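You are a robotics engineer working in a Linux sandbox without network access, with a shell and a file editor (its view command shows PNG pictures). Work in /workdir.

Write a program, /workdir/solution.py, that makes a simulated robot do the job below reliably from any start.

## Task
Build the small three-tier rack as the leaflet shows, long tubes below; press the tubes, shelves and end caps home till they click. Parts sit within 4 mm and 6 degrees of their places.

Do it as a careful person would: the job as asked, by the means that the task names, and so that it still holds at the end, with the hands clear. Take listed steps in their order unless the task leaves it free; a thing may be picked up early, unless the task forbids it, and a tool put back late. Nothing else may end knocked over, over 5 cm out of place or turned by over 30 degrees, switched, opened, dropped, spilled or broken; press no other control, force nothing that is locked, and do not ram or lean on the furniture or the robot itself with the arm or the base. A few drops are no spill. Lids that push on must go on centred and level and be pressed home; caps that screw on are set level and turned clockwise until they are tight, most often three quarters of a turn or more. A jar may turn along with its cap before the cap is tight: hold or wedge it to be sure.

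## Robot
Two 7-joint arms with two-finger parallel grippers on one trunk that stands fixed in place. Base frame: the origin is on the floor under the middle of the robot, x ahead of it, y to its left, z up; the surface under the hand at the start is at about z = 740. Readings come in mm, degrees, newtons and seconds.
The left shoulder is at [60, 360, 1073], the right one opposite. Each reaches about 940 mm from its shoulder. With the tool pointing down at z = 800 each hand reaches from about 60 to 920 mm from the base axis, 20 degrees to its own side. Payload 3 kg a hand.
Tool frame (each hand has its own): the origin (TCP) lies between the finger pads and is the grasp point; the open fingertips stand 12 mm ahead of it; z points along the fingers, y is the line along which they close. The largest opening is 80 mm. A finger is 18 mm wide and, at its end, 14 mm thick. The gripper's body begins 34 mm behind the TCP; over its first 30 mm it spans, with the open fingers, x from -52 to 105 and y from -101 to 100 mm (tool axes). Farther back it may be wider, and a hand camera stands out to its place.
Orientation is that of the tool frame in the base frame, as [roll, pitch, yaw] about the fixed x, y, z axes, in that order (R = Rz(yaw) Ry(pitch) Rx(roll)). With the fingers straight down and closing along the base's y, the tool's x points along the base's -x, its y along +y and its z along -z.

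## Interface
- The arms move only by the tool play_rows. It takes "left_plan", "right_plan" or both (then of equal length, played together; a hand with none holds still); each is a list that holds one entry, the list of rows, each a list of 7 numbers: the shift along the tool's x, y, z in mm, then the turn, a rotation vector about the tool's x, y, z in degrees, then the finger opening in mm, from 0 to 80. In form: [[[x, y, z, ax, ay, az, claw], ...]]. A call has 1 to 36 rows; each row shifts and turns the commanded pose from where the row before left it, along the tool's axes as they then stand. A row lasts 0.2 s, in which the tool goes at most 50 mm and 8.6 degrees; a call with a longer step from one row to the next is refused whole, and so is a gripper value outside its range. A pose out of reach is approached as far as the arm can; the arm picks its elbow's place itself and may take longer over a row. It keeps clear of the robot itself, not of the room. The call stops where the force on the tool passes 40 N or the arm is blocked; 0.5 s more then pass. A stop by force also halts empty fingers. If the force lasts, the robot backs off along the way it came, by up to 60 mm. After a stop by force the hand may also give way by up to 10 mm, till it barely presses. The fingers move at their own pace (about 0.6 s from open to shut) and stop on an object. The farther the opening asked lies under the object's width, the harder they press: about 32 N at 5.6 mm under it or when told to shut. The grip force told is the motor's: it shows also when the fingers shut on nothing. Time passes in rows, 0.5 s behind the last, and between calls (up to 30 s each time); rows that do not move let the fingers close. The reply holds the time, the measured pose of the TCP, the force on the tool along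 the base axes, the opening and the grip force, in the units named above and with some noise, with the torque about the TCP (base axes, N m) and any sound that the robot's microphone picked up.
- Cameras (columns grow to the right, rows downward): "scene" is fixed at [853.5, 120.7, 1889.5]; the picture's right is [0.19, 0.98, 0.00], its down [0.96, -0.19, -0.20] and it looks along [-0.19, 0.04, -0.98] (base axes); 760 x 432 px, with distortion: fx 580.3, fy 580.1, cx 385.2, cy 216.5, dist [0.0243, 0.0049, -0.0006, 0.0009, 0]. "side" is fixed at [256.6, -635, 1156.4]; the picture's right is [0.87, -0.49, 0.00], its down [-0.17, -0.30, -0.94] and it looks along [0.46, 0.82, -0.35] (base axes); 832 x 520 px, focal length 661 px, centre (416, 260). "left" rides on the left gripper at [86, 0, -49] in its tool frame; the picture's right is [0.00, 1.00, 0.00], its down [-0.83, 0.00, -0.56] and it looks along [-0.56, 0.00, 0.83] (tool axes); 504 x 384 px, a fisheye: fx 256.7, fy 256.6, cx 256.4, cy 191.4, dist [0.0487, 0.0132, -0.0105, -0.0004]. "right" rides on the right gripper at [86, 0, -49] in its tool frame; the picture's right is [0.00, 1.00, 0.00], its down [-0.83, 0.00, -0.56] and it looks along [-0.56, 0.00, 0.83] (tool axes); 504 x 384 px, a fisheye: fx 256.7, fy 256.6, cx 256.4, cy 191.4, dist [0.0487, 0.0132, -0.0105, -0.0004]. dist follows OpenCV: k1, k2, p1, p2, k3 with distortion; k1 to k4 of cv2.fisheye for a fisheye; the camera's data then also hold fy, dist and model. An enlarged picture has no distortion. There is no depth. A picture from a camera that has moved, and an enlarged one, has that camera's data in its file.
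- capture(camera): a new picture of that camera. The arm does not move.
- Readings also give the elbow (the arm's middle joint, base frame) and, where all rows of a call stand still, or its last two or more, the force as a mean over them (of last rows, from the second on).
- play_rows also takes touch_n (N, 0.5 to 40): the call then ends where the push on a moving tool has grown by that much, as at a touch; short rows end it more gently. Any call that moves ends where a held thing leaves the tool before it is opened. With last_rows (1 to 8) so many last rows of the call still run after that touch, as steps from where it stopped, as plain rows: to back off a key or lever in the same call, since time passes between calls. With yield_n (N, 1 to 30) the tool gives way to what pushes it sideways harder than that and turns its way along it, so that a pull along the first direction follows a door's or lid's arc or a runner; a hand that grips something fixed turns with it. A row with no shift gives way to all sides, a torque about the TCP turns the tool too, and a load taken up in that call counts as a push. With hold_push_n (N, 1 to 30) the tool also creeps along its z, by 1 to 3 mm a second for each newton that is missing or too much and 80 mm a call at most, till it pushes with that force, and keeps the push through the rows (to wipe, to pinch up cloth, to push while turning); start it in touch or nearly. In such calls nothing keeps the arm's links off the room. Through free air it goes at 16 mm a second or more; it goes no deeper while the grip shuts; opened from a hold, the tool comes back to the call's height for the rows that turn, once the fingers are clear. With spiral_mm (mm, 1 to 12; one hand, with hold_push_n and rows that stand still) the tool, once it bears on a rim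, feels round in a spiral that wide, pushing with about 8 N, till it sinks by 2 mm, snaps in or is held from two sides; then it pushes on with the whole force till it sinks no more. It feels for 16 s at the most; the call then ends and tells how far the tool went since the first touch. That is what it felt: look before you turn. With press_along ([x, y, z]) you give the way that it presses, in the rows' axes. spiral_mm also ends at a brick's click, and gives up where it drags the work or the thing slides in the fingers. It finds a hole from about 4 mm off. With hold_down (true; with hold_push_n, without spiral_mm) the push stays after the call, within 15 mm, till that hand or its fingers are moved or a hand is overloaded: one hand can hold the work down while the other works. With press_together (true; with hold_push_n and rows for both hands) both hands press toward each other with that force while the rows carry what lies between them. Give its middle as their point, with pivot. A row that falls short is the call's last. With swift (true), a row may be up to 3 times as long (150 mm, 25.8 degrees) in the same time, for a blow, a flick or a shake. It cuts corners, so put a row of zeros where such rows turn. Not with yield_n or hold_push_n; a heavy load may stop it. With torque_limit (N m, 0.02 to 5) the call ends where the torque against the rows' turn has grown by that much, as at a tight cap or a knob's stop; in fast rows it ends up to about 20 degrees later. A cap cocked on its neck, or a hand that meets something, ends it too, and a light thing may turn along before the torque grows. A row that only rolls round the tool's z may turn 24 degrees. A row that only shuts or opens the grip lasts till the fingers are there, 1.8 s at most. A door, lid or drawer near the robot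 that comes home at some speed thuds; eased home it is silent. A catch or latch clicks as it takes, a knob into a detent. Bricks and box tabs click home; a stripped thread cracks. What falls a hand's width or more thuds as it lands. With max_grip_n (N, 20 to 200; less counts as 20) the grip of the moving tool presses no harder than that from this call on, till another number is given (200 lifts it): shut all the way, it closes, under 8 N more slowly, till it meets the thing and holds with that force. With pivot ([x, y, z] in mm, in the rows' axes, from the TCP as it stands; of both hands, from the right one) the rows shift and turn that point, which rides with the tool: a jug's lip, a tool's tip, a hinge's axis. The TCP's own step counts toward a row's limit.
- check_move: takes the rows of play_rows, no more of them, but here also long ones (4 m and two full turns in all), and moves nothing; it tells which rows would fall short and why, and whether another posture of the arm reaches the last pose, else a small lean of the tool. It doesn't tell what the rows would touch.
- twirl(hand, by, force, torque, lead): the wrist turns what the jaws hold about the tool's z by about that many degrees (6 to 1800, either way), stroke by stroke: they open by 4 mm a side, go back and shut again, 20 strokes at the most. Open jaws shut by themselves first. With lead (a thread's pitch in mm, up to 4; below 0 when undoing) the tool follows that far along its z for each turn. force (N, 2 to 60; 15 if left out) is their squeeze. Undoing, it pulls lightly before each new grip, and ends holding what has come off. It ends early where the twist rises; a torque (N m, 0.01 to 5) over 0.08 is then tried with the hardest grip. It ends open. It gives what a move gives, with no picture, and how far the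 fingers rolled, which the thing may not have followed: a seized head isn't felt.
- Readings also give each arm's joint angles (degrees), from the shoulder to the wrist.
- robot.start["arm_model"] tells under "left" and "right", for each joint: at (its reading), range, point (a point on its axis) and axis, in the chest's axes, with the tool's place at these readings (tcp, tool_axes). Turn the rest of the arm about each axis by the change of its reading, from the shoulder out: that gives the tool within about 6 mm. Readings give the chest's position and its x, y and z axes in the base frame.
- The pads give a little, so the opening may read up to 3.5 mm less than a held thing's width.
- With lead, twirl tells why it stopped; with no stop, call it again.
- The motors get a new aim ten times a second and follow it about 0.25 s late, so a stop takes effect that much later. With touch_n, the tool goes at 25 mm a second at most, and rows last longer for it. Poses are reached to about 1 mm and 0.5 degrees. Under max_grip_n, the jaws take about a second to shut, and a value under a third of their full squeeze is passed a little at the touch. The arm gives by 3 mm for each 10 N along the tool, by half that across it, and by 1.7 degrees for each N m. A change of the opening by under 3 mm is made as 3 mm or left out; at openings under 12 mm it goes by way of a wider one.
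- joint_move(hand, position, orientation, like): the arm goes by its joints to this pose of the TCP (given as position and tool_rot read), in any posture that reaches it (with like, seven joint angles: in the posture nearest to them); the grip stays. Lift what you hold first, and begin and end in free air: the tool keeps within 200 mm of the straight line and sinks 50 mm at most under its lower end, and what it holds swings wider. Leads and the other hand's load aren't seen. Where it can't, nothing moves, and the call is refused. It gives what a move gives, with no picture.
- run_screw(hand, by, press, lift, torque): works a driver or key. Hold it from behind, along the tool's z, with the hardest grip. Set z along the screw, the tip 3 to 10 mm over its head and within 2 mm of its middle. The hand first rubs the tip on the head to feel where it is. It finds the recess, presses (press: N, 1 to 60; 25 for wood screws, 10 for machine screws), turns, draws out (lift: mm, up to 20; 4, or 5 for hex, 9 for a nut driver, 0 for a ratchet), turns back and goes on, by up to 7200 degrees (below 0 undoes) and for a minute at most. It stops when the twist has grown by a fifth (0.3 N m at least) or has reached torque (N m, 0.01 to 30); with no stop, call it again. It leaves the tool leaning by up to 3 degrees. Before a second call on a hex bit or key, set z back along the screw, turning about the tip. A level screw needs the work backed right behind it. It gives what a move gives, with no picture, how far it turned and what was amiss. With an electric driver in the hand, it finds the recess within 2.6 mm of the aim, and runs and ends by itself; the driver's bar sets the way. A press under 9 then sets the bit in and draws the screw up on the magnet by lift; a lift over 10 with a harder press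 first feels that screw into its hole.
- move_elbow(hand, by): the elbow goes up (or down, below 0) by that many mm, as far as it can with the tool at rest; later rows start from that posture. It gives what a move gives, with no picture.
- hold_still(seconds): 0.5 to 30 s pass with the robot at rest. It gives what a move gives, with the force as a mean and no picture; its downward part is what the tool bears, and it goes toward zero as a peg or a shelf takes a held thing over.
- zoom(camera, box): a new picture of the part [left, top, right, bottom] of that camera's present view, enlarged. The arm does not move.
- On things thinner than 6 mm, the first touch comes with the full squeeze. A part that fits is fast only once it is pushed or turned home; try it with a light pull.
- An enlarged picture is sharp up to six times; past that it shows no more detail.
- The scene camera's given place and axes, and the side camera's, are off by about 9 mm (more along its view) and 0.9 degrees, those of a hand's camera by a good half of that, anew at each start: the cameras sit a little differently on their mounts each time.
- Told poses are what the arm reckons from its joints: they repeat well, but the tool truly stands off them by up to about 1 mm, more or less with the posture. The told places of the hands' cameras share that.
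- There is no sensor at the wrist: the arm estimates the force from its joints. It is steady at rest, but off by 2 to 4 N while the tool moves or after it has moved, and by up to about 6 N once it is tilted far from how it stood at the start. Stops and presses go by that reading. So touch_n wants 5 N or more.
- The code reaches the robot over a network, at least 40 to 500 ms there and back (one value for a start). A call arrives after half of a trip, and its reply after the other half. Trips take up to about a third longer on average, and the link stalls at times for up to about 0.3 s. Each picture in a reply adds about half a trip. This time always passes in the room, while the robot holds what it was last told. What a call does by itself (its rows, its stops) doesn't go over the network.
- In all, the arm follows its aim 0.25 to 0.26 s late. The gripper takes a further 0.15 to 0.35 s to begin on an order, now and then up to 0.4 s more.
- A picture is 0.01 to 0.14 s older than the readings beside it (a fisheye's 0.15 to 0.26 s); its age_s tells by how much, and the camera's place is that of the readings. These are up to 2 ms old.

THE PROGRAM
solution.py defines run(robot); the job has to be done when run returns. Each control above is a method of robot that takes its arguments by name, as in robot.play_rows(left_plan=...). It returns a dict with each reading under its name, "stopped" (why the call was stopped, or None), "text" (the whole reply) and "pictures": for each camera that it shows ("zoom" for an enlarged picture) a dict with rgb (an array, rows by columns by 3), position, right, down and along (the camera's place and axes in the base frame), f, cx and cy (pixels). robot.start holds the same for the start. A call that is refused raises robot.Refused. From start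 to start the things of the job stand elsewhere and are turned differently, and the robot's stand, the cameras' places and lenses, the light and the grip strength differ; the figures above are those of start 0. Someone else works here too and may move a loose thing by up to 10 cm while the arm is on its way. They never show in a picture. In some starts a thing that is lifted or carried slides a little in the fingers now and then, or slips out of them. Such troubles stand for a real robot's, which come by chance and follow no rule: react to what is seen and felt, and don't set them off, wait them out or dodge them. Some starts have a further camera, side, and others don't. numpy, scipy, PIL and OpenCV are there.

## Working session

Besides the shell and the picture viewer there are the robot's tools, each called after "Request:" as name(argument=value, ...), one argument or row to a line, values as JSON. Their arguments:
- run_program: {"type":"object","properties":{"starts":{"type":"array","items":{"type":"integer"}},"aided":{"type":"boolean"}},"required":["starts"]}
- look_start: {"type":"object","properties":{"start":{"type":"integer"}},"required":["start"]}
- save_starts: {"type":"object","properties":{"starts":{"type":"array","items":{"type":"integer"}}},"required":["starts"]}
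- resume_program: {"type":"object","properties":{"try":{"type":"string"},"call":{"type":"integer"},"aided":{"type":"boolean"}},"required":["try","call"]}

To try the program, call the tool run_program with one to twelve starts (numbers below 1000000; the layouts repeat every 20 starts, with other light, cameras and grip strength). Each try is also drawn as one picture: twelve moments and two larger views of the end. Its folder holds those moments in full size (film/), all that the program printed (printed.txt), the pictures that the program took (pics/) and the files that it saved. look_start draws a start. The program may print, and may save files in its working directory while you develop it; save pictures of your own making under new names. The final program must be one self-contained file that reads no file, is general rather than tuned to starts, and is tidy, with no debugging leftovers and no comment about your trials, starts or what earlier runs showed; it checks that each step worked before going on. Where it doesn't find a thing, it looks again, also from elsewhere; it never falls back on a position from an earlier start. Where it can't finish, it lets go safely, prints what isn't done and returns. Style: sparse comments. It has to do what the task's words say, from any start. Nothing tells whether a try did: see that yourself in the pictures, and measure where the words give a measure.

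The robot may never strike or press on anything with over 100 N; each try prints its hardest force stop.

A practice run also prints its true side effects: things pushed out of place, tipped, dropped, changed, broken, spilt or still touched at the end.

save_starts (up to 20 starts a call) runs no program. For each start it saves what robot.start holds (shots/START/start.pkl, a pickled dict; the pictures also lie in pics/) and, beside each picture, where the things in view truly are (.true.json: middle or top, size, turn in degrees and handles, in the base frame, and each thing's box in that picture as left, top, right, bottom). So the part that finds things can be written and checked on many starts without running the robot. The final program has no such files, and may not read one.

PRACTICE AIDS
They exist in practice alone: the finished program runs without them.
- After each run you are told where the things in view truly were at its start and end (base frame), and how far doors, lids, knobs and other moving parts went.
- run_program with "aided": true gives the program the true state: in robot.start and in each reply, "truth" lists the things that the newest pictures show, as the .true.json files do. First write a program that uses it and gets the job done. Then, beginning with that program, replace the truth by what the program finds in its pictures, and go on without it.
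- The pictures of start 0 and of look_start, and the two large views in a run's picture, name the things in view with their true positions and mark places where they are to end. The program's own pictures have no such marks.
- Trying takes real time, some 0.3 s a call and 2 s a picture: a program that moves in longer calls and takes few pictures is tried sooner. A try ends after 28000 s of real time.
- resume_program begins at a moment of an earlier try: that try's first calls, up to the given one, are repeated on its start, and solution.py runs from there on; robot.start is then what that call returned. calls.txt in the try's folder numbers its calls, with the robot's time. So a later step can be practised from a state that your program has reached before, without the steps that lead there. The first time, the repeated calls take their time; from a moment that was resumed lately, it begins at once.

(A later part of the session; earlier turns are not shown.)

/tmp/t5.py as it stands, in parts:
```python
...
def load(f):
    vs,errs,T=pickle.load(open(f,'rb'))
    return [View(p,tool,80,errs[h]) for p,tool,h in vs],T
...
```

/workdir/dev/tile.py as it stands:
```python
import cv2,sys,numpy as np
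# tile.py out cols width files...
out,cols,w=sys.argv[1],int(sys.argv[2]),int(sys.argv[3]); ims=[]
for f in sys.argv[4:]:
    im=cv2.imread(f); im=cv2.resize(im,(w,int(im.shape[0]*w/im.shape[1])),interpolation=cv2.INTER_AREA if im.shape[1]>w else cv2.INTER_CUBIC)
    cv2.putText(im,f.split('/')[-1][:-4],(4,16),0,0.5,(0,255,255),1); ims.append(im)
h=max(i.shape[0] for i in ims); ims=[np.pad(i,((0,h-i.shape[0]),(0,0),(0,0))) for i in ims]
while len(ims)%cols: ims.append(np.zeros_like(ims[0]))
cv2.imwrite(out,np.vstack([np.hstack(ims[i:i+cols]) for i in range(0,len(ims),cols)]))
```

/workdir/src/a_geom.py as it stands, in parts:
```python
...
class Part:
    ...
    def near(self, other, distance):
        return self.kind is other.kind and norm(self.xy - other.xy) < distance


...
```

```bash
cd /workdir/runs/049_start173/pics; python3 /workdir/dev/tile.py /tmp/t.png 4 380 464_zoom.png 487_zoom.png 498_right.png 502_right.png 521_zoom.png 525_zoom.png 528_zoom.png 567_zoom.png; python3 - <<'E'
import json
for n in ('487','521','525','528','567','608','649'):
    j=json.load(open(n+'_zoom.json')); print(n,{k:j[k] for k in ('position','along','right')})
E
```

```text
487 {'position': [710.9, -263.2, 858.8], 'along': [0.5534, 0.1047, -0.8264], 'right': [-0.1829, 0.9832, 0.0021]}
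521 {'position': [752.4, -289.8, 922.5], 'along': [0.4426, -0.3528, -0.8244], 'right': [0.6222, 0.7829, -0.0009]}
525 {'position': [756.0, -390.1, 923.6], 'along': [0.4153, 0.3762, -0.8282], 'right': [-0.6694, 0.7429, 0.0019]}
528 {'position': [726.7, -338.1, 859.9], 'along': [0.5646, 0.0068, -0.8253], 'right': [-0.0062, 1.0, 0.004]}
567 {'position': [728.0, -337.0, 860.6], 'along': [0.5635, 0.0034, -0.8261], 'right': [-0.0056, 1.0, 0.0002]}
608 {'position': [726.5, -337.6, 859.0], 'along': [0.5658, 0.0049, -0.8245], 'right': [-0.0045, 1.0, 0.0028]}
649 {'position': [726.2, -339.3, 859.2], 'along': [0.5628, 0.0078, -0.8265], 'right': [-0.0072, 1.0, 0.0044]}
```

View /tmp/t.png

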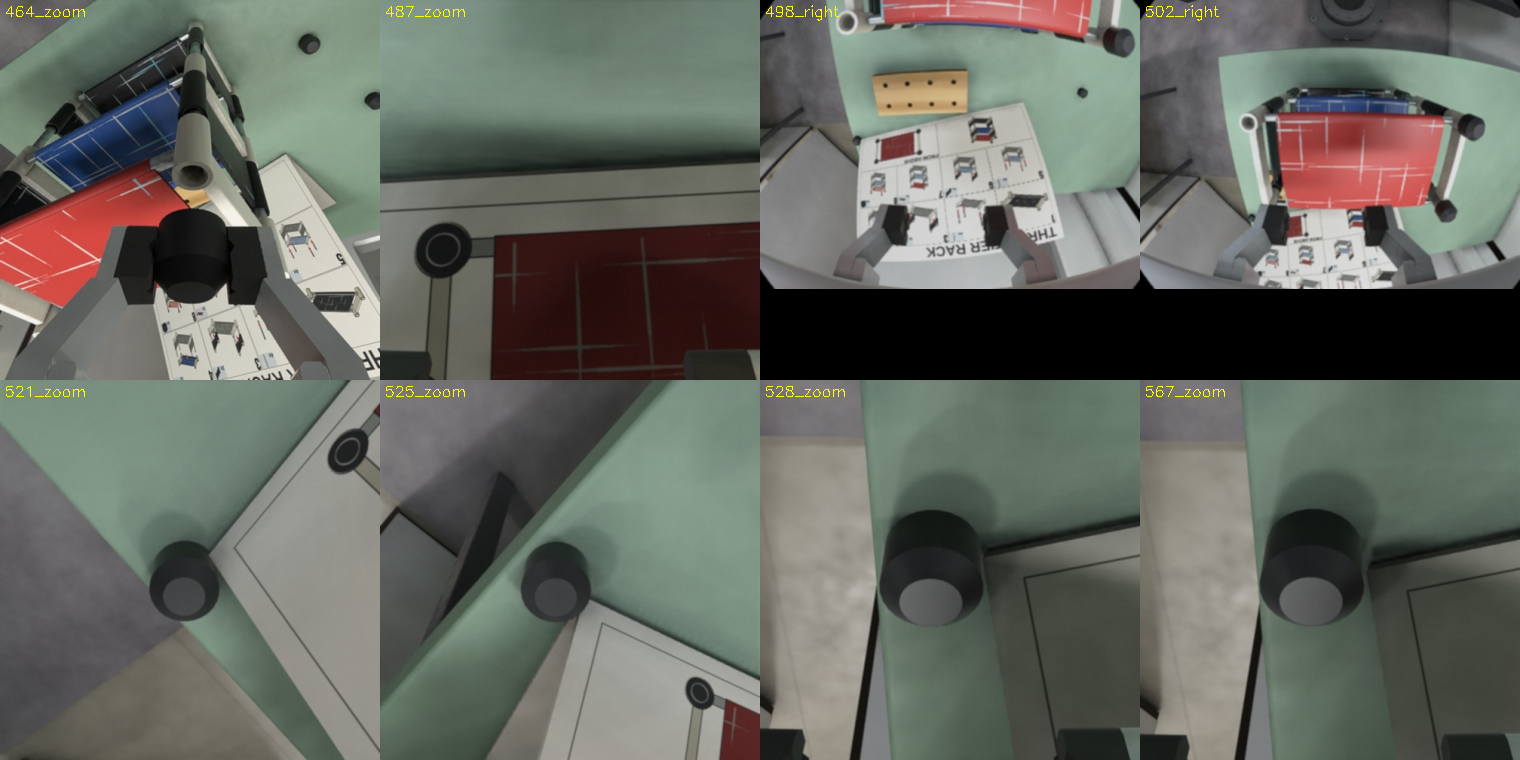

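```bash
cd /workdir/runs/049_start173; python3 /workdir/dev/tile.py /tmp/t.png 2 760 film/01_*.png film/03_*.png film/04_*.png film/05_*.png; ls pics | grep png | head -50 | tr '\n' ' '
```

```text
000_left.png 000_right.png 000_scene.png 000_side.png 004_left.png 008_left.png 011_left.png 015_left.png 020_right.png 023_right.png 028_right.png 031_right.png 037_zoom.png 041_zoom.png 045_zoom.png 050_zoom.png 056_zoom.png 060_zoom.png 064_zoom.png 068_zoom.png 074_zoom.png 083_zoom.png 094_zoom.png 102_zoom.png 111_zoom.png 119_zoom.png 129_zoom.png 137_zoom.png 145_zoom.png 152_zoom.png 161_zoom.png 170_zoom.png 179_zoom.png 187_zoom.png 194_zoom.png 202_zoom.png 210_zoom.png 217_zoom.png 225_zoom.png 233_zoom.png 241_zoom.png 249_zoom.png 253_zoom.png 258_zoom.png 265_zoom.png 270_zoom.png 274_zoom.png 279_left.png 282_left.png 285_left.png 
```

View /tmp/t.png

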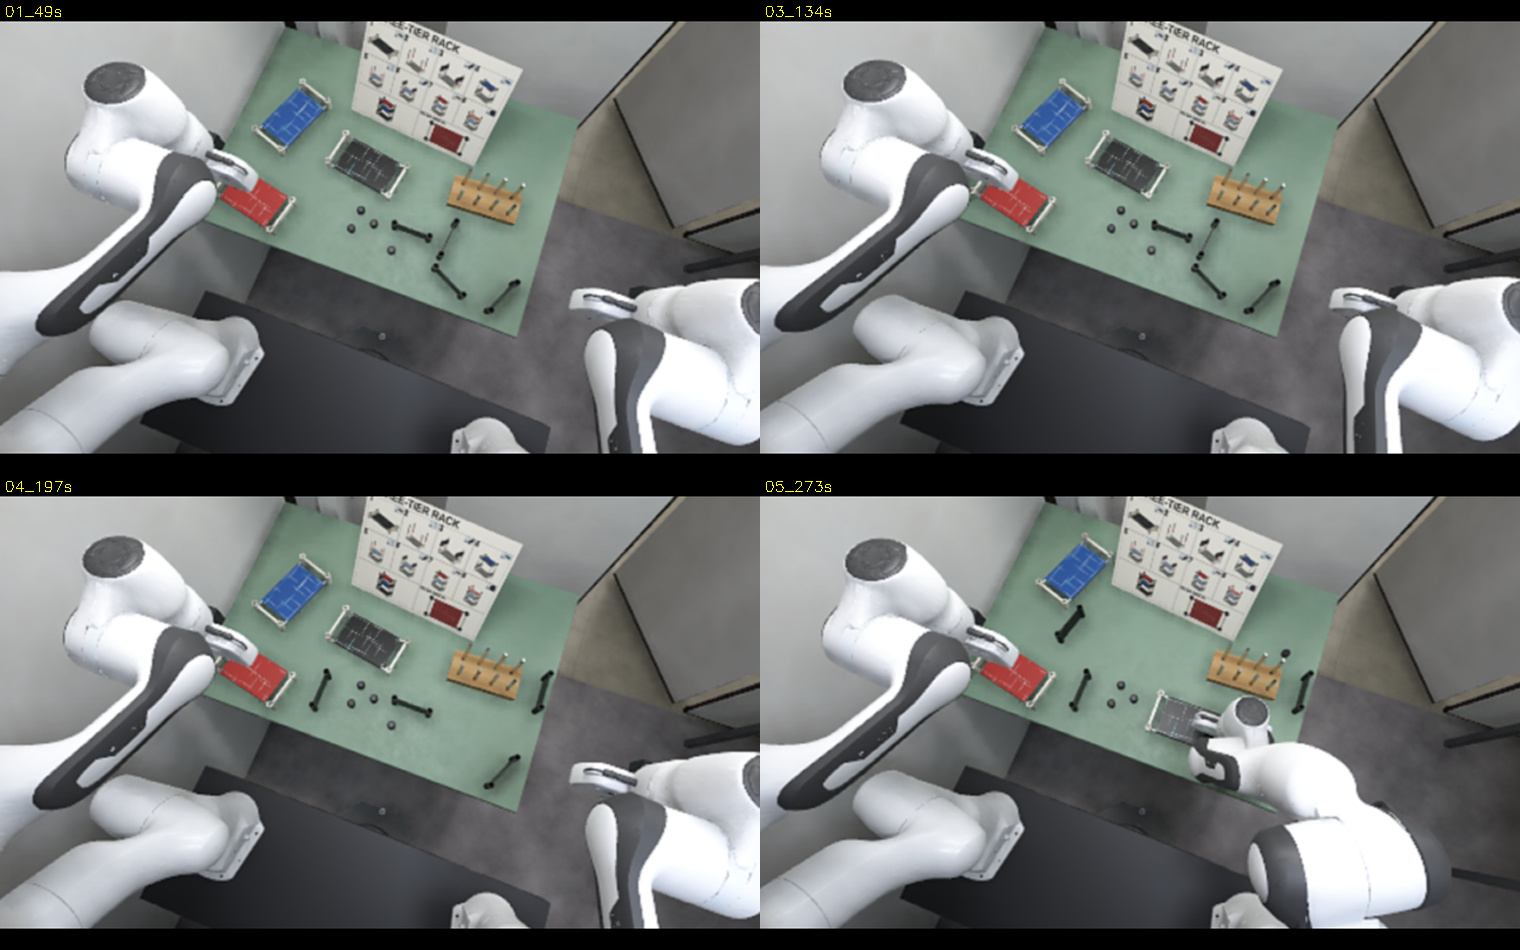

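```bash
cd /workdir/runs/049_start173; python3 /workdir/dev/tile.py /tmp/t.png 2 760 film/06_*.png film/07_*.png film/08_*.png film/09_*.png; cd pics;  python3 /workdir/dev/tile.py /tmp/u.png 6 255 241_zoom.png 249_zoom.png 253_zoom.png 258_zoom.png 265_zoom.png 270_zoom.png 274_zoom.png 288_left.png 296_right.png 299_right.png 309_zoom.png 317_zoom.png 319_zoom.png 322_zoom.png 334_zoom.png 343_zoom.png 350_zoom.png 358_zoom.png 363_zoom.png 370_zoom.png 378_zoom.png 385_zoom.png 392_zoom.png 401_zoom.png; grep -n -E "zoom|capture" ../calls.txt | sed -n '35,75p' | tr '\n' ' '
```

```text
191:191 388.8 s zoom 198:198 402.0 s zoom 206:206 418.8 s zoom 213:213 430.3 s zoom 217:217 442.4 s zoom 221:221 449.8 s zoom 228:228 461.1 s zoom 232:232 473.1 s zoom 236:236 481.1 s zoom 241:241 488.0 s capture 244:244 491.2 s capture 247:247 494.8 s capture 250:250 498.0 s capture 254:254 504.9 s capture 257:257 508.1 s capture 260:260 511.9 s capture 263:263 515.1 s capture 269:269 536.3 s zoom 277:277 552.6 s zoom 279:279 555.5 s zoom 281:281 559.5 s zoom 293:293 586.2 s zoom 301:301 600.2 s zoom 308:308 613.5 s zoom 315:315 626.2 s zoom 320:320 633.8 s zoom 327:327 647.5 s zoom 334:334 658.6 s zoom 341:341 671.3 s zoom 348:348 684.6 s zoom 356:356 700.8 s zoom 363:363 714.5 s zoom 367:367 726.0 s zoom 371:371 735.3 s zoom 378:378 748.2 s zoom 382:382 759.8 s zoom 388:388 769.4 s zoom 395:395 783.6 s zoom 397:397 785.9 s zoom 399:399 789.5 s zoom 409:409 811.5 s zoom [ WARN:0@0.077] global loadsave.cpp:275 findDecoder imread_('288_left.png'): can't open/read file: check file path/integrity
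Traceback (most recent call last):
  File "/workdir/dev/tile.py", line 5, in <module>
    im=cv2.imread(f); im=cv2.resize(im,(w,int(im.shape[0]*w/im.shape[1])),interpolation=cv2.INTER_AREA if im.shape[1]>w else cv2.INTER_CUBIC)
                                              ^^^^^^^^
AttributeError: 'NoneType' object has no attribute 'shape'
```

View /tmp/t.png

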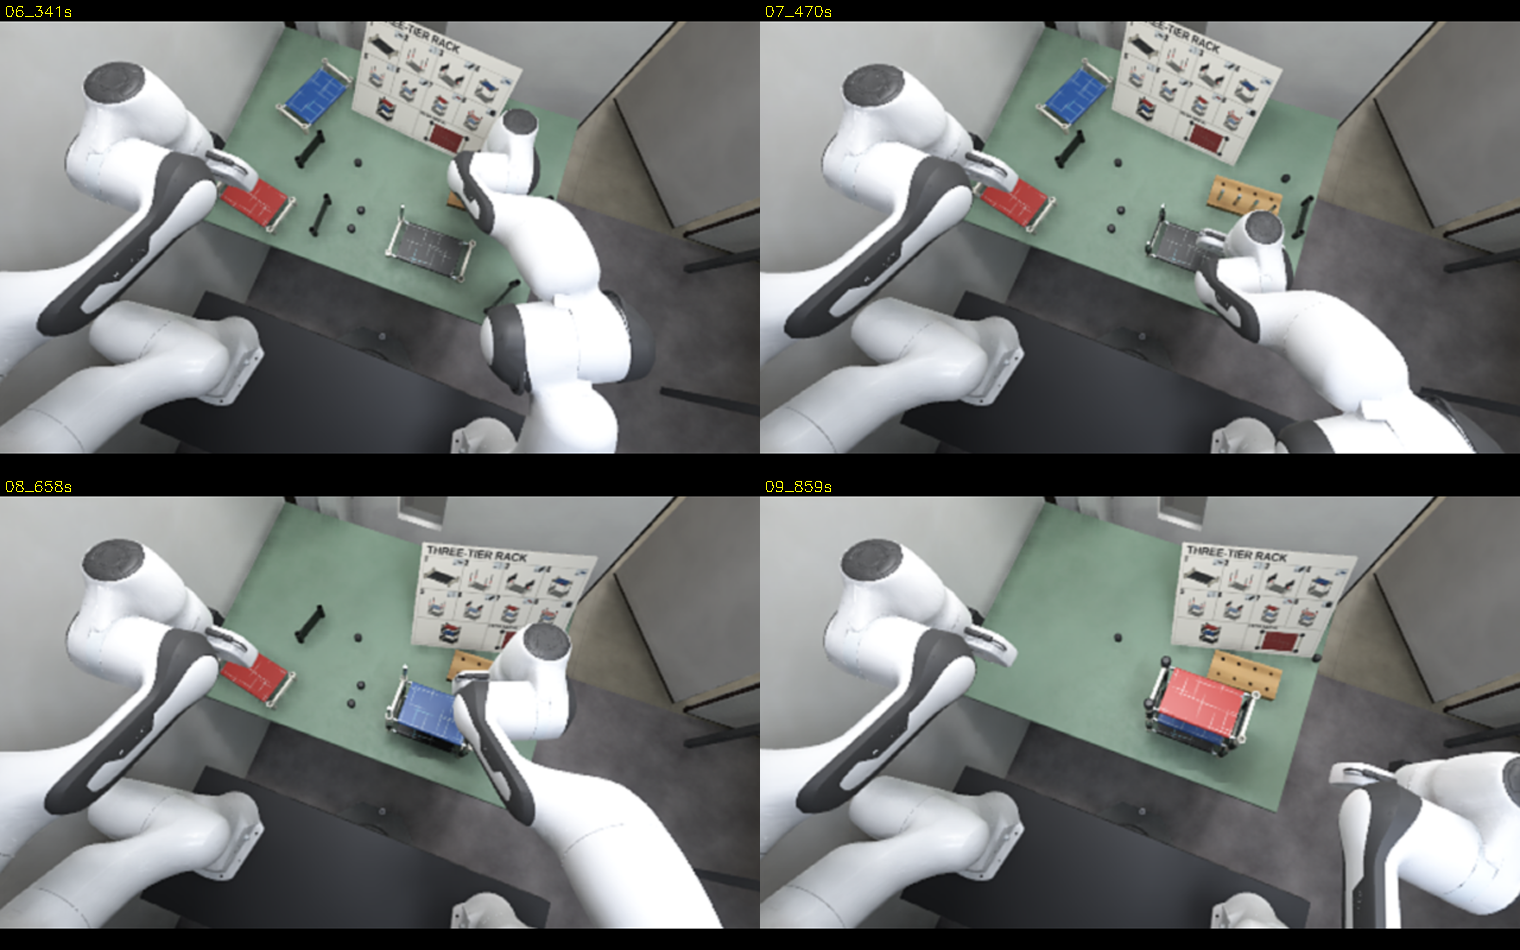

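View /tmp/u.png

```text
The path /tmp/u.png does not exist. Please provide a valid path.
```

```bash
cd /workdir/runs/049_start173/pics; ls | grep png | sed -n '47,66p' | tr '\n' ' '; python3 /workdir/dev/tile.py /tmp/u.png 4 380 274_zoom.png 282_left.png 285_left.png 299_right.png 309_zoom.png 317_zoom.png 319_zoom.png 322_zoom.png 334_zoom.png 343_zoom.png 350_zoom.png 358_zoom.png; sed -n '262,295p' ../calls.txt | tr '\n' ' '; python3 - <<'E'
import json
for n in ('274','309','317','319','322'):
    j=json.load(open(n+'_zoom.json')); print(n,{k:j[k] for k in ('position','along','right')})
E
```

```text
274_zoom.png 279_left.png 282_left.png 285_left.png 289_left.png 293_right.png 296_right.png 299_right.png 302_right.png 309_zoom.png 317_zoom.png 319_zoom.png 322_zoom.png 334_zoom.png 343_zoom.png 350_zoom.png 358_zoom.png 363_zoom.png 370_zoom.png 378_zoom.png 262 515.0 s play_rows 263 515.1 s capture 264 528.3 s play_rows 265 529.8 s joint_move 266 533.6 s play_rows 267 535.0 s joint_move 268 536.2 s play_rows 269 536.3 s zoom 270 537.8 s play_rows 271 540.0 s play_rows 272 541.3 s play_rows 273 542.5 s play_rows 274 549.5 s play_rows 275 551.1 s joint_move 276 552.5 s play_rows 277 552.6 s zoom 278 555.4 s play_rows 279 555.5 s zoom 280 559.4 s play_rows 281 559.5 s zoom 282 562.0 s play_rows 283 563.4 s play_rows 284 569.3 s play_rows 285 570.1 s play_rows 286 571.3 s play_rows 287 575.0 s play_rows 288 576.2 s play_rows 289 580.2 s play_rows 290 581.9 s joint_move 291 584.9 s play_rows 292 586.1 s play_rows 293 586.2 s zoom 294 587.2 s play_rows 295 589.8 s play_rows 274 {'position': [607.2, 427.5, 878.4], 'along': [0.1838, 0.5315, -0.8269], 'right': [-0.9436, 0.3309, 0.003]}
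309 {'position': [755.7, 552.0, 878.2], 'along': [-0.1849, -0.5341, -0.8249], 'right': [0.9438, -0.3306, 0.0025]}
317 {'position': [575.3, 49.0, 970.6], 'along': [-0.5654, 0.002, -0.8248], 'right': [-0.0055, -1.0, 0.0014]}
319 {'position': [575.0, 49.8, 970.8], 'along': [-0.5626, 0.0019, -0.8268], 'right': [-0.0139, -0.9999, 0.0071]}
322 {'position': [576.1, 49.8, 949.8], 'along': [-0.5627, 0.0022, -0.8267], 'right': [-0.0143, -0.9999, 0.007]}
```

View /tmp/u.png

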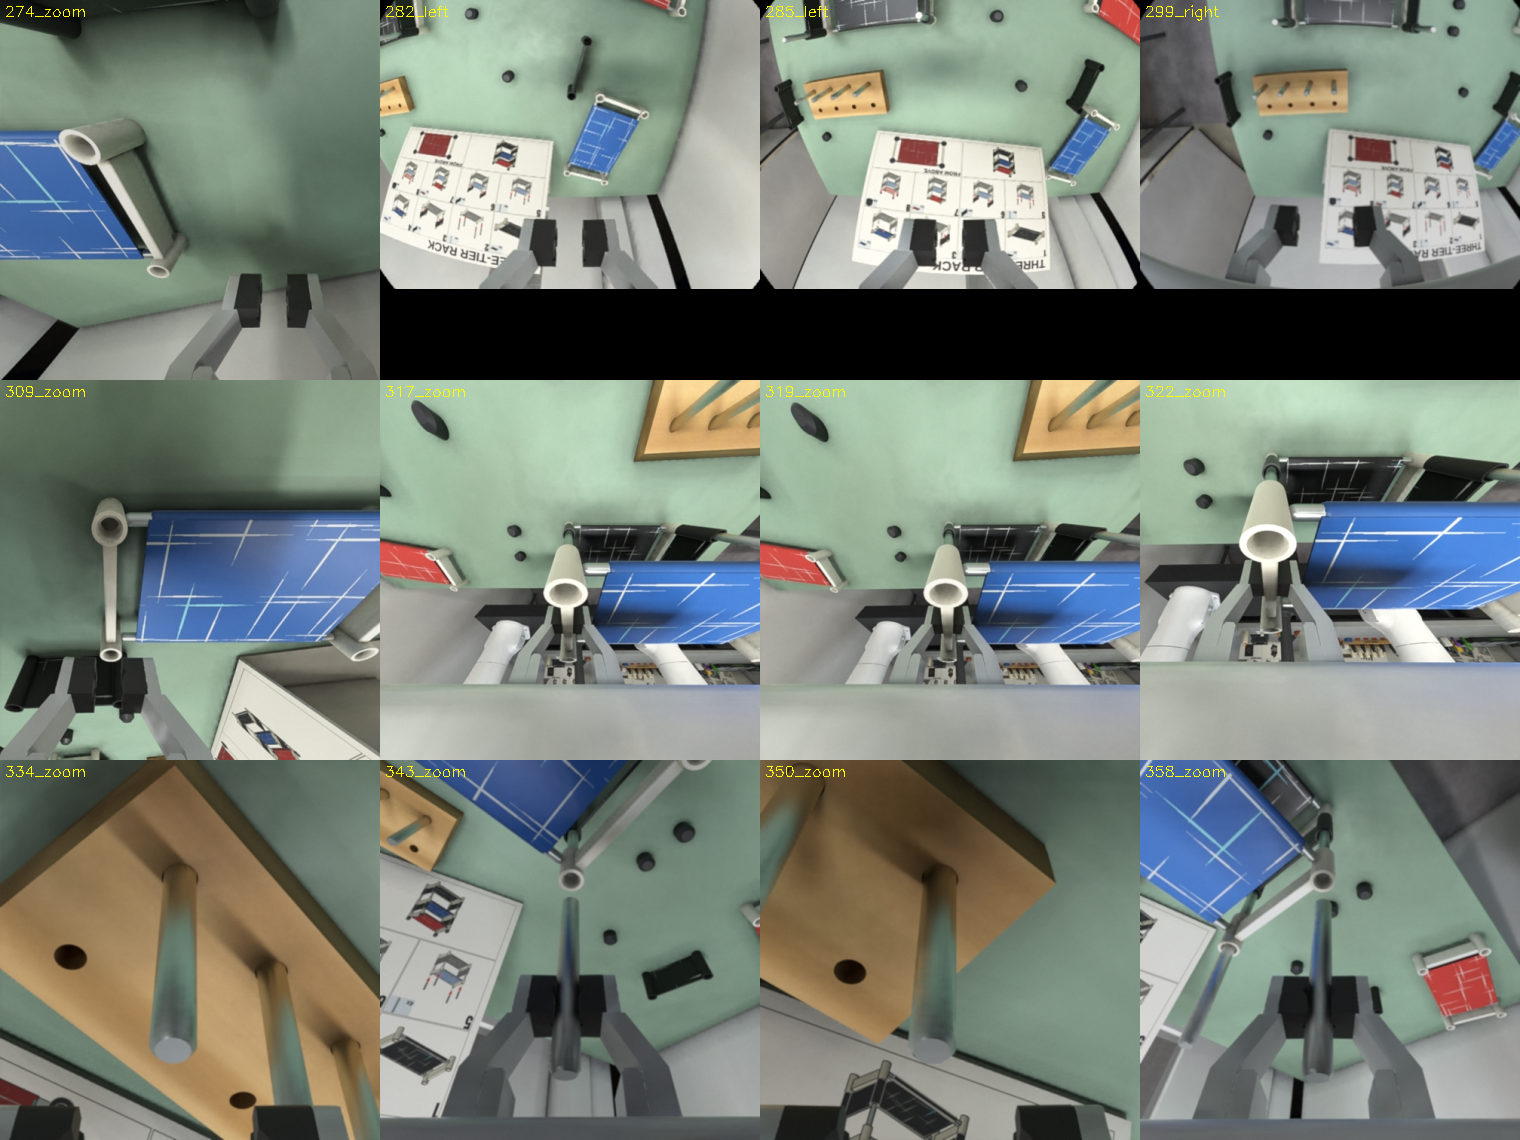

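```bash
cd /workdir; cat > dev/moved.py <<'E'
# how far the leaflet and the block moved between the first and last film frames (pixels of the scene camera)
import cv2,sys,glob,numpy as np
def leaflet_shift(a,b):
    sift=cv2.SIFT_create(3000)
    g=[cv2.cvtColor(cv2.resize(i,None,fx=1.5,fy=1.5),cv2.COLOR_BGR2GRAY) for i in (a,b)]
    (ka,da),(kb,db)=[sift.detectAndCompute(i,None) for i in g]
    m=[x for x,y in cv2.BFMatcher().knnMatch(da,db,2) if x.distance<0.7*y.distance]
    p=np.array([ka[x.queryIdx].pt for x in m])/1.5; q=np.array([kb[x.trainIdx].pt for x in m])/1.5
    d=np.linalg.norm(p-q,axis=1)
    # the leaflet is the densest cluster of matches
    dens=(np.linalg.norm(p[:,None]-p[None],axis=2)<45).sum(1); k=dens.argmax(); near=np.linalg.norm(p-p[k],axis=1)<60
    return near.sum(),np.median(d[near]),p[k].round()
def block(a):
    b,g,r=[a[...,k].astype(float)+5 for k in range(3)]
    m=((r/g>1.1)&(r/g<1.55)&(g/b>1.3)&(r>120)).astype(np.uint8); m=cv2.morphologyEx(m,cv2.MORPH_CLOSE,np.ones((7,7))); m=cv2.morphologyEx(m,cv2.MORPH_OPEN,np.ones((5,5)))
    return m
for d in sorted(sum((glob.glob(f'/workdir/runs/{r}_start*') for r in sys.argv[1:]),[])):
    f=sorted(glob.glob(d+'/film/*.png'))
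    if len(f)<6: continue
    b=cv2.imread(f[-1]); res=[leaflet_shift(cv2.imread(x),b) for x in f[:3]]; n,s,p=max(res,key=lambda r:r[0])
    mb=block(b); iou=max((block(cv2.imread(x))&mb).sum()/max((block(cv2.imread(x))|mb).sum(),1) for x in f[:3])
    if s>0.6 or n<25 or iou<0.75 or '-v' in sys.argv: print(d.split('/')[-1],n,round(s,1),p,'block iou',round(iou,2))
E
python3 dev/moved.py 047 048 049 -v; echo; python3 dev/moved.py 02? 03? 040 041 042
```

```text
047_start160 234 0.0 [365. 347.] block iou 0.98
047_start161 161 0.0 [290.  55.] block iou 0.96
047_start162 258 0.0 [293.  80.] block iou 0.96
047_start163 321 0.0 [322.  63.] block iou 0.97
047_start164 327 0.0 [400.  89.] block iou 0.97
047_start165 187 0.0 [311. 108.] block iou 0.98
048_start166 199 0.0 [294.  62.] block iou 0.91
048_start167 141 0.0 [354. 357.] block iou 0.97
048_start168 241 0.0 [234.  53.] block iou 0.96
048_start169 80 50.7 [335. 340.] block iou 0.96
048_start170 228 0.0 [505. 339.] block iou 0.66
048_start171 281 0.0 [513. 293.] block iou 0.87
049_start172 266 0.0 [386.  62.] block iou 0.94
049_start173 95 65.0 [361.  71.] block iou 0.93
049_start174 256 0.0 [362.  71.] block iou 0.96
049_start175 190 0.0 [362.  60.] block iou 0.86
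049_start176 87 0.1 [358. 106.] block iou 0.7
049_start177 252 0.0 [200.  62.] block iou 0.96
049_start178 286 0.0 [335.  62.] block iou 0.98
049_start179 251 0.0 [264.  99.] block iou 0.98

025_start44 172 0.0 [350. 356.] block iou 0.53
029_start69 178 20.5 [213. 155.] block iou 0.95
031_start82 197 0.0 [309.  56.] block iou 0.38
031_start84 278 0.0 [377.  61.] block iou 0.34
032_start93 249 0.0 [209. 138.] block iou 0.56
032_start95 208 0.0 [298.  58.] block iou 0.7
035_start109 90 45.4 [310.  63.] block iou 0.96
035_start115 261 0.0 [450. 316.] block iou 0.54
037_start116 296 0.0 [222.  73.] block iou 0.6
038_start125 306 0.0 [417. 126.] block iou 0.38
039_start129 108 43.9 [257.  74.] block iou 0.9
042_start142 275 0.0 [397.  69.] block iou 0.69
```

```bash
cd /workdir/runs/048_start169; python3 /workdir/dev/tile.py /tmp/t.png 3 506 film/0[0-9]_*.png film/1*.png; cd ..; python3 /workdir/dev/tile.py /tmp/u.png 4 380 $(for d in 048_start170 049_start176 031_start82 031_start84 032_start93 038_start125 035_start115 037_start116; do ls $d/film/01_*.png $d/film/11_*.png; done)
```

```text
(no output)
```

View /tmp/t.png

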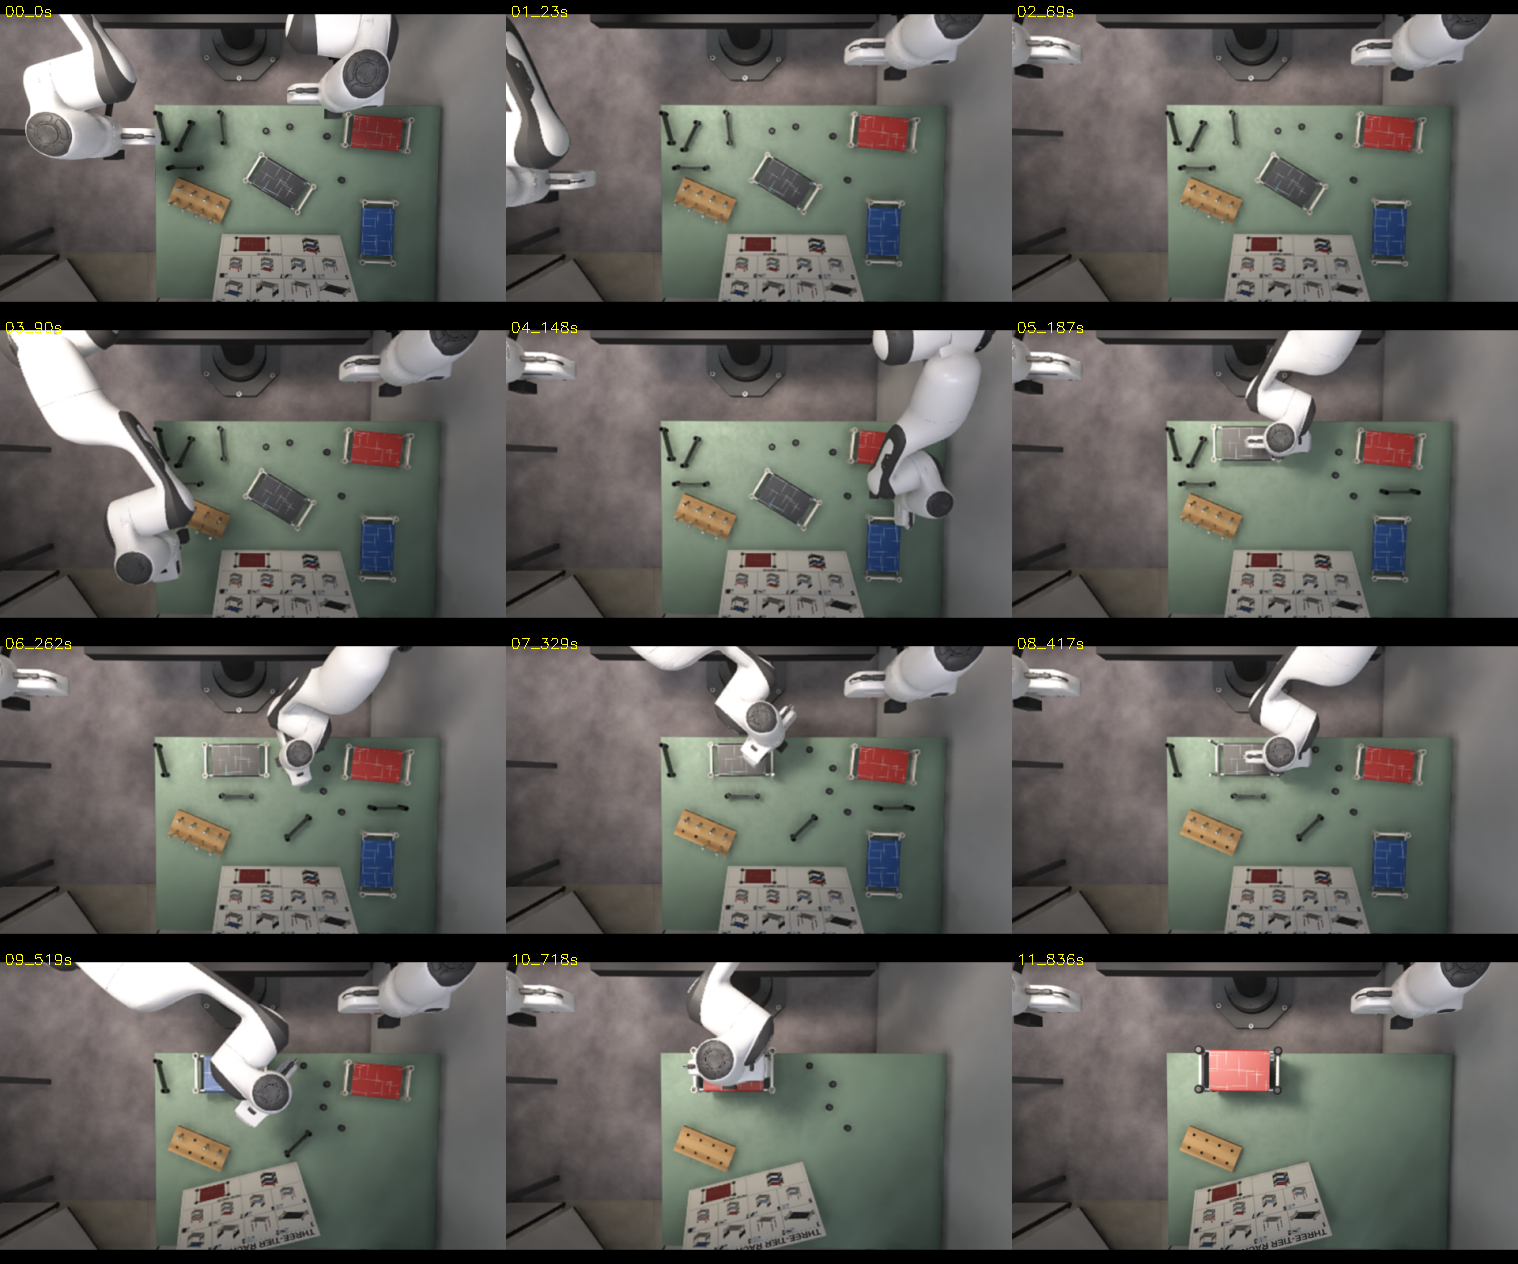

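View /tmp/u.png

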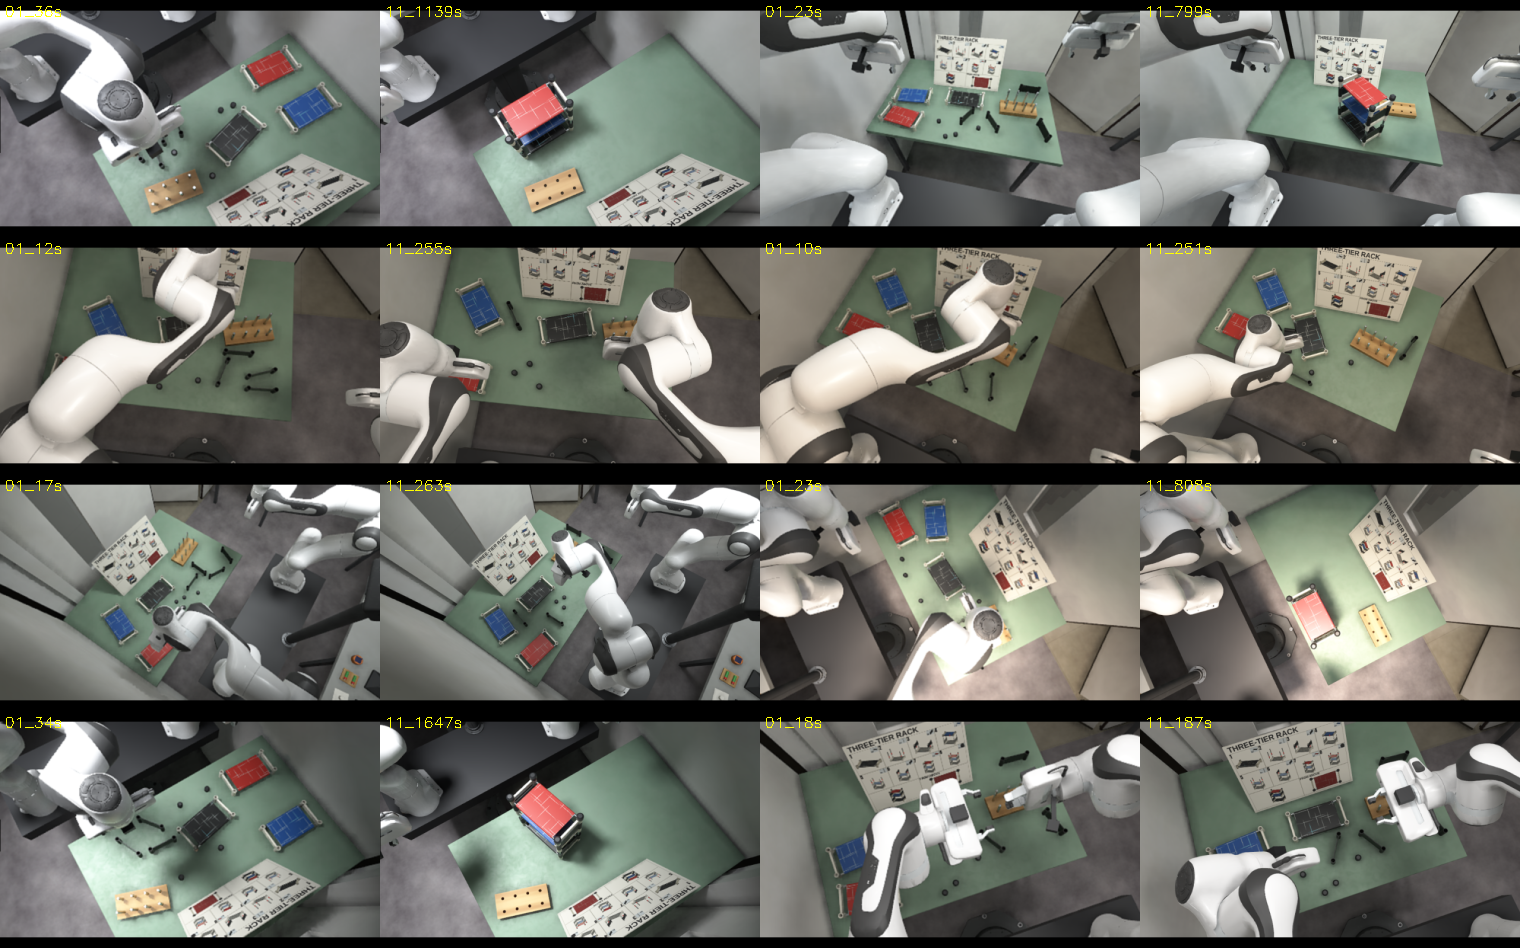

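```bash
cd /workdir; cat dev/lib.py; cat dev/mock.py; cat dev/mc_moved.py; ls dev/cache | head -50 | tr '\n' ' '
```

```text
import sys,pickle,json,glob,time,os
exec(''.join(open(f).read() for f in sorted(glob.glob('/workdir/src/[a-y]_*.py'))))
np.set_printoptions(precision=2,suppress=True,linewidth=180)
VERB=[True]
def log(*a):
    if VERB[0]: print('   ',*[x if isinstance(x,(str,bool)) else np.round(x,2) for x in a])
def show(*a): pass
versus=lambda *a: ''
trace=map_picture=show_world=keep_views=checkpoint=show
def from_pics(d):
    E={k:np.zeros(6) for k in('left','right')}; V=[]; RC=Rotation.from_matrix(np.c_[[0,1,0],[-.8269,0,-.5624],[-.5624,0,.8269]]).as_matrix()
    for f in sorted(glob.glob(d+'/pics/*.json')):
        side=f.split('_')[-1][:-5]
        if side in E and '/000_' not in f:
            p=json.load(open(f)); p['rgb']=cv2.imread(f[:-5]+'.png')[:,:,::-1].copy()
            V.append(View(p,camera_pose(p)@inv(frame((86,0,-49.4),RC)),80,E[side]))
    return V
def overlay(view,*items,z=1):
    im=cv2.resize(np.ascontiguousarray(view.picture['rgb'][:,:,::-1]),None,fx=z,fy=z,interpolation=cv2.INTER_CUBIC)
    for model,T in items:
        P,_=view.outline(model,T)
        for u in (view.project(apply(T,P))+.5)*z-.5: cv2.circle(im,(int(u[0]*16),int(u[1]*16)),10,(0,255,255),-1,cv2.LINE_AA,4)
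    return im
def cases(runs,tag,name):
    """saved (view, T, logline) for pictures of that tag whose log line mentions name"""
    out=[]
    for d in sorted(sum((glob.glob('/workdir/runs/'+r) for r in runs.split()),[])):
        L=open(d+'/log.txt').read().splitlines()
        for i,l in enumerate(L):
            if ' pic o' in l and l.endswith(tag):
                line=L[i-1] if tag=='held' else L[i+1]
                f=d+'/'+l.split()[-1]+'.pkl'
                if name in line and os.path.exists(f):
                    p,tool,err,half,Ts=pickle.load(open(f,'rb')); v=View(p,tool,2*abs(half+15),err); v.file=f[14:-4]; v.after=L[i+1]; out.append((v,Ts[0],line))
    return out
exec(open('/workdir/dev/lib.py').read())
import traceback
KINDS={k.name:k for k in (BLACK,BLUE,RED,LONG,SHORT,PANEL,CAP,BLOCK)}
S0=pickle.load(open('/workdir/shots/0/start.pkl','rb'))
class Mock:
    class Refused(Exception): pass
    def __init__(s):
        s.start=dict(S0); s.P={'left':down((470,90,1100)),'right':down((470,-90,1100))}; s.P['left']=down((390,390,1130)); s.w={'left':80,'right':80}; s.rows=0; s.start.update(s.read()); s.paths=[]
    def read(s):
        r={'stopped':None,'heard':'snap','time_s':0}
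        for k,T in s.P.items():
            r.update({k+'_position':T[:3,3].copy(),k+'_tool_rot':Rotation.from_matrix(T[:3,:3]).as_euler('xyz',degrees=True),k+'_grip_width':s.w[k],k+'_joint angles':[0]*7,k+'_force':np.zeros(3),k+'_wrist_torque':np.zeros(3)})
        return r
    def play_rows(s,left_plan=None,right_plan=None,**o):
        k='left' if left_plan else 'right'; rows=(left_plan or right_plan)[0]; assert len(rows)<=36
        path=[]
        for r in rows:
            assert norm(r[:3])<=50 and norm(r[3:6])<=8.6,r
            s.P[k]=s.P[k]@twist(r[:6]); s.w[k]=r[6]; s.rows+=1; path.append(s.P[k])
        s.hook(k,np.array(path))
        return s.read()
class Dummy:
    def __init__(s,T): s.tool=T
Arm.look=lambda s,points=None: Dummy(s.pose)
Arm.holds=lambda s: True
Job.measure_load=lambda *a: None
def _on_seat(s,arm,kind,seat):
    s.count_in(kind,seat,True); return True
Job.find_on_seat=_on_seat
Job.lies_level=lambda *a: True
def locate(views,model,T,*a,**k): return T,.9
def fit(views,model,T,*a,**k): return T,.9
def locate_part(views,part,*a,**k): return part.T,.9
def load_world(d):
    top,parts,T=pickle.load(open(d+'/world.pkl','rb'))
    return World(Room(top,(-540,540)),[Part(KINDS[n],P) for n,P in parts])
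def draw(w,extra=()):
    im=np.dstack([w.room.top*70]*3).astype(np.uint8); col={BLACK:(255,255,255),BLUE:(255,128,0),RED:(0,0,255),PANEL:(0,255,0),CAP:(0,255,255)}
    for p,c,th in [(p,col.get(p.kind,(0,128,255)),1) for p in w.parts]+list(extra):
        q=(apply(p.T,p.kind.box.corners()[[0,2,6,4]])[:,:2]-ORIGIN)/CELL; cv2.polylines(im,[np.int32(q[:,::-1].round())],True,c,th)
    return np.ascontiguousarray(im[::-1,::-1][40:,20:-20])
def trial(d,verb=False):
    VERB[0]=False; L=[]
    def lg(*a):
        L.append(a)
        if verb and a[0] not in('seen','held','rack','align','short','press','pressed','level','DONE','gripped'): print('   ',*[x if isinstance(x,(str,bool)) else np.round(x,1) for x in a])
    globals()['log']=lg
    r=Mock(); job=Job(r); job.world=load_world(d); w0=World(job.world.room,[Part(p.kind,p.T.copy()) for p in job.world.parts]); bad=[0]; wall=[99]
    def hook(k,path):
        a=job.arms[k=='right']; bad[0]+=int(np.isinf(a.posture(path)[2]).sum()); wall[0]=min(wall[0],job.world.without(*job.world.parts).with_rack(None).clearances(a,path,a.opening,a.load)[1].min())
    r.hook=hook; t=time.time(); msg='ok'; extra=[]; extra2=[]; t1=0
    try:
        for n in range(45):
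            job.step()
            if n==0: t1=time.time()-t
            if job.world.rack and not extra: extra=[(Part(BLACK,job.world.rack.deck.T),(255,0,255),2)]
            extra2+=[(Part(p.kind,p.T),(255,0,255),1) for p in job.world.of(PANEL,CAP) if not any(norm(p.xy-q.xy)<1 for q in w0.parts)]
            if not job.todo and not job.to_press: break
        else: msg='FAIL moves'
    except Trouble as e: msg='FAIL '+str(e)+f' ({len(job.todo)} left)'
    picks=[a for a in L if a[0]=='PICK']
    print(d[-7:],msg,f'{t1:.0f}/{time.time()-t:.0f}s rows',r.rows,'asides',sum(a[-1]=='ASIDE' for a in picks)-1,'unreach',bad[0],'wall',round(wall[0]),' '.join(f'{a[1][0] if a[1][:2] not in("bl","si") else a[1][:3]}{a[2][0].upper()}{"~"*(a[-1]=="ASIDE")}{"S"*(a[-2]=="SLEEVE")}{a[4]:.0f}'+(f'/{a[6]:.0f}' if a[6]>1 else '') for a in picks),flush=True)
    im=draw(w0,extra+extra2); cv2.putText(im,d[-2:],(5,20),0,.6,(255,255,255),1); return im
if __name__=='__main__':
    ds=[d for d in sorted(glob.glob('/workdir/runs/02[56]_*')) if len(sys.argv)<2 or d[-2:] in sys.argv[1:]]
    if len(ds)>2:
        from multiprocessing import Pool
        ims=Pool(2).map(trial,ds,1)
    else: ims=[trial(d,True) for d in ds]
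    while len(ims)%4: ims.append(ims[0]*0)
    cv2.imwrite('/workdir/v/mock.png',np.vstack([np.hstack(ims[i:i+4]) for i in range(0,len(ims),4)]))
import sys; ARGS=sys.argv[1:]; sys.argv=sys.argv[:1]
exec(open('/workdir/dev/mock.py').read().split("if __name__")[0]); VERB[0]=False
def stages(d):
    f='/workdir/dev/cache/'+d[-2:]+'.pkl'
    w=load_world(d); P=Job(Mock()).planner; todo=list(STEPS)
    site=pickle.load(open(f,'rb')) if os.path.exists(f) else P.choose_site(w,todo); pickle.dump(site,open(f,'wb'))
    while todo:
        m=P.next_move(w,site,todo)
        if not m: print('nominal fail',d); return
        yield P,w,site,todo,m
        w,todo=after(w,todo,m)
def after(w,todo,m):
    w=w.without(m.part)
    if m.seat is None: return w.with_part(Part(m.part.kind,m.goal).at_rest(TABLE)),todo
    return w.with_rack(w.rack.plus(todo[0],m.seat)),todo[1:]
def one(d):
    rng=np.random.default_rng(int(d[-2:])); out=[]; ims=[]
    for P,w,site,todo,m in stages(d):
        k=m.part.kind
        if ARGS and k.name.split()[-1] not in ARGS: continue
        if k in TUBES and w.rack.fittings: continue
        thing=w.of(BLOCK)[0] if k in TUBES else m.part; riders=[p for p in w.parts if p.kind in TUBES] if k in TUBES else []
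        rest=w.without(thing,*riders); occ=footprint(rest.parts+([w.rack.deck] if w.rack else []),9); n=0
        for _ in range(60):
            a=rng.uniform(0,2*np.pi); r=rng.uniform(50,100); D=flat(*(thing.xy+r*np.array([np.cos(a),np.sin(a)])),0,rng.uniform(-15,15))@flat(*-thing.xy,0)
            new=[Part(p.kind,D@p.T) for p in [thing]+riders]; fp=footprint(new[:1],0)
            if (fp&occ).any() or w.room.edge_distance[fp].min()<12: continue
            w2=World(w.room,rest.parts+new,w.rack); t2=todo; ok=True; worst=0
            for _ in range(4 if k in TUBES else 5):
                m2=P.next_move(w2,site,t2)
                if not m2: ok=False; break
                worst=max(worst,m2.cost); w2,t2=after(w2,t2,m2)
                if not t2 or k not in TUBES and m2.part is new[0]: break
            out.append((k.name,ok,worst))
            if not ok:
                im=draw(World(w.room,rest.parts),[(new[0],(255,0,255),2)]+([(w.rack.deck,(255,255,255),2)] if w.rack else [])); cv2.putText(im,d[-2:]+' '+k.name,(5,20),0,.6,(255,255,255),1); ims.append(im)
            n+=1
            if n>=(8 if k in SHELVES else 4 if k in TUBES else 2): break
    return out,ims
if __name__=='__main__':
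    os.makedirs('/workdir/dev/cache',exist_ok=True)
    from multiprocessing import Pool
    R=Pool(2).map(one,sorted(glob.glob('/workdir/runs/02[56]_*')),1)
    out=sum((r[0] for r in R),[]); ims=sum((r[1] for r in R),[])
    for k in sorted({o[0] for o in out}):
        v=[o for o in out if o[0]==k]; print(k,len(v),'fail',sum(not o[1] for o in v),'cost>12',sum(o[2]>12 for o in v))
    ims=ims[::len(ims)//20+1]
    while len(ims)%5 or not ims: ims.append(np.zeros((250,420,3),np.uint8))
    cv2.imwrite('/workdir/v/mock.png',np.vstack([np.hstack(ims[i:i+5]) for i in range(0,len(ims),5)]))
40.pkl 41.pkl 42.pkl 43.pkl 44.pkl 45.pkl 46.pkl 47.pkl 48.pkl 49.pkl 50.pkl 51.pkl 52.pkl 53.pkl 54.pkl 55.pkl 56.pkl 57.pkl 58.pkl 59.pkl 
```

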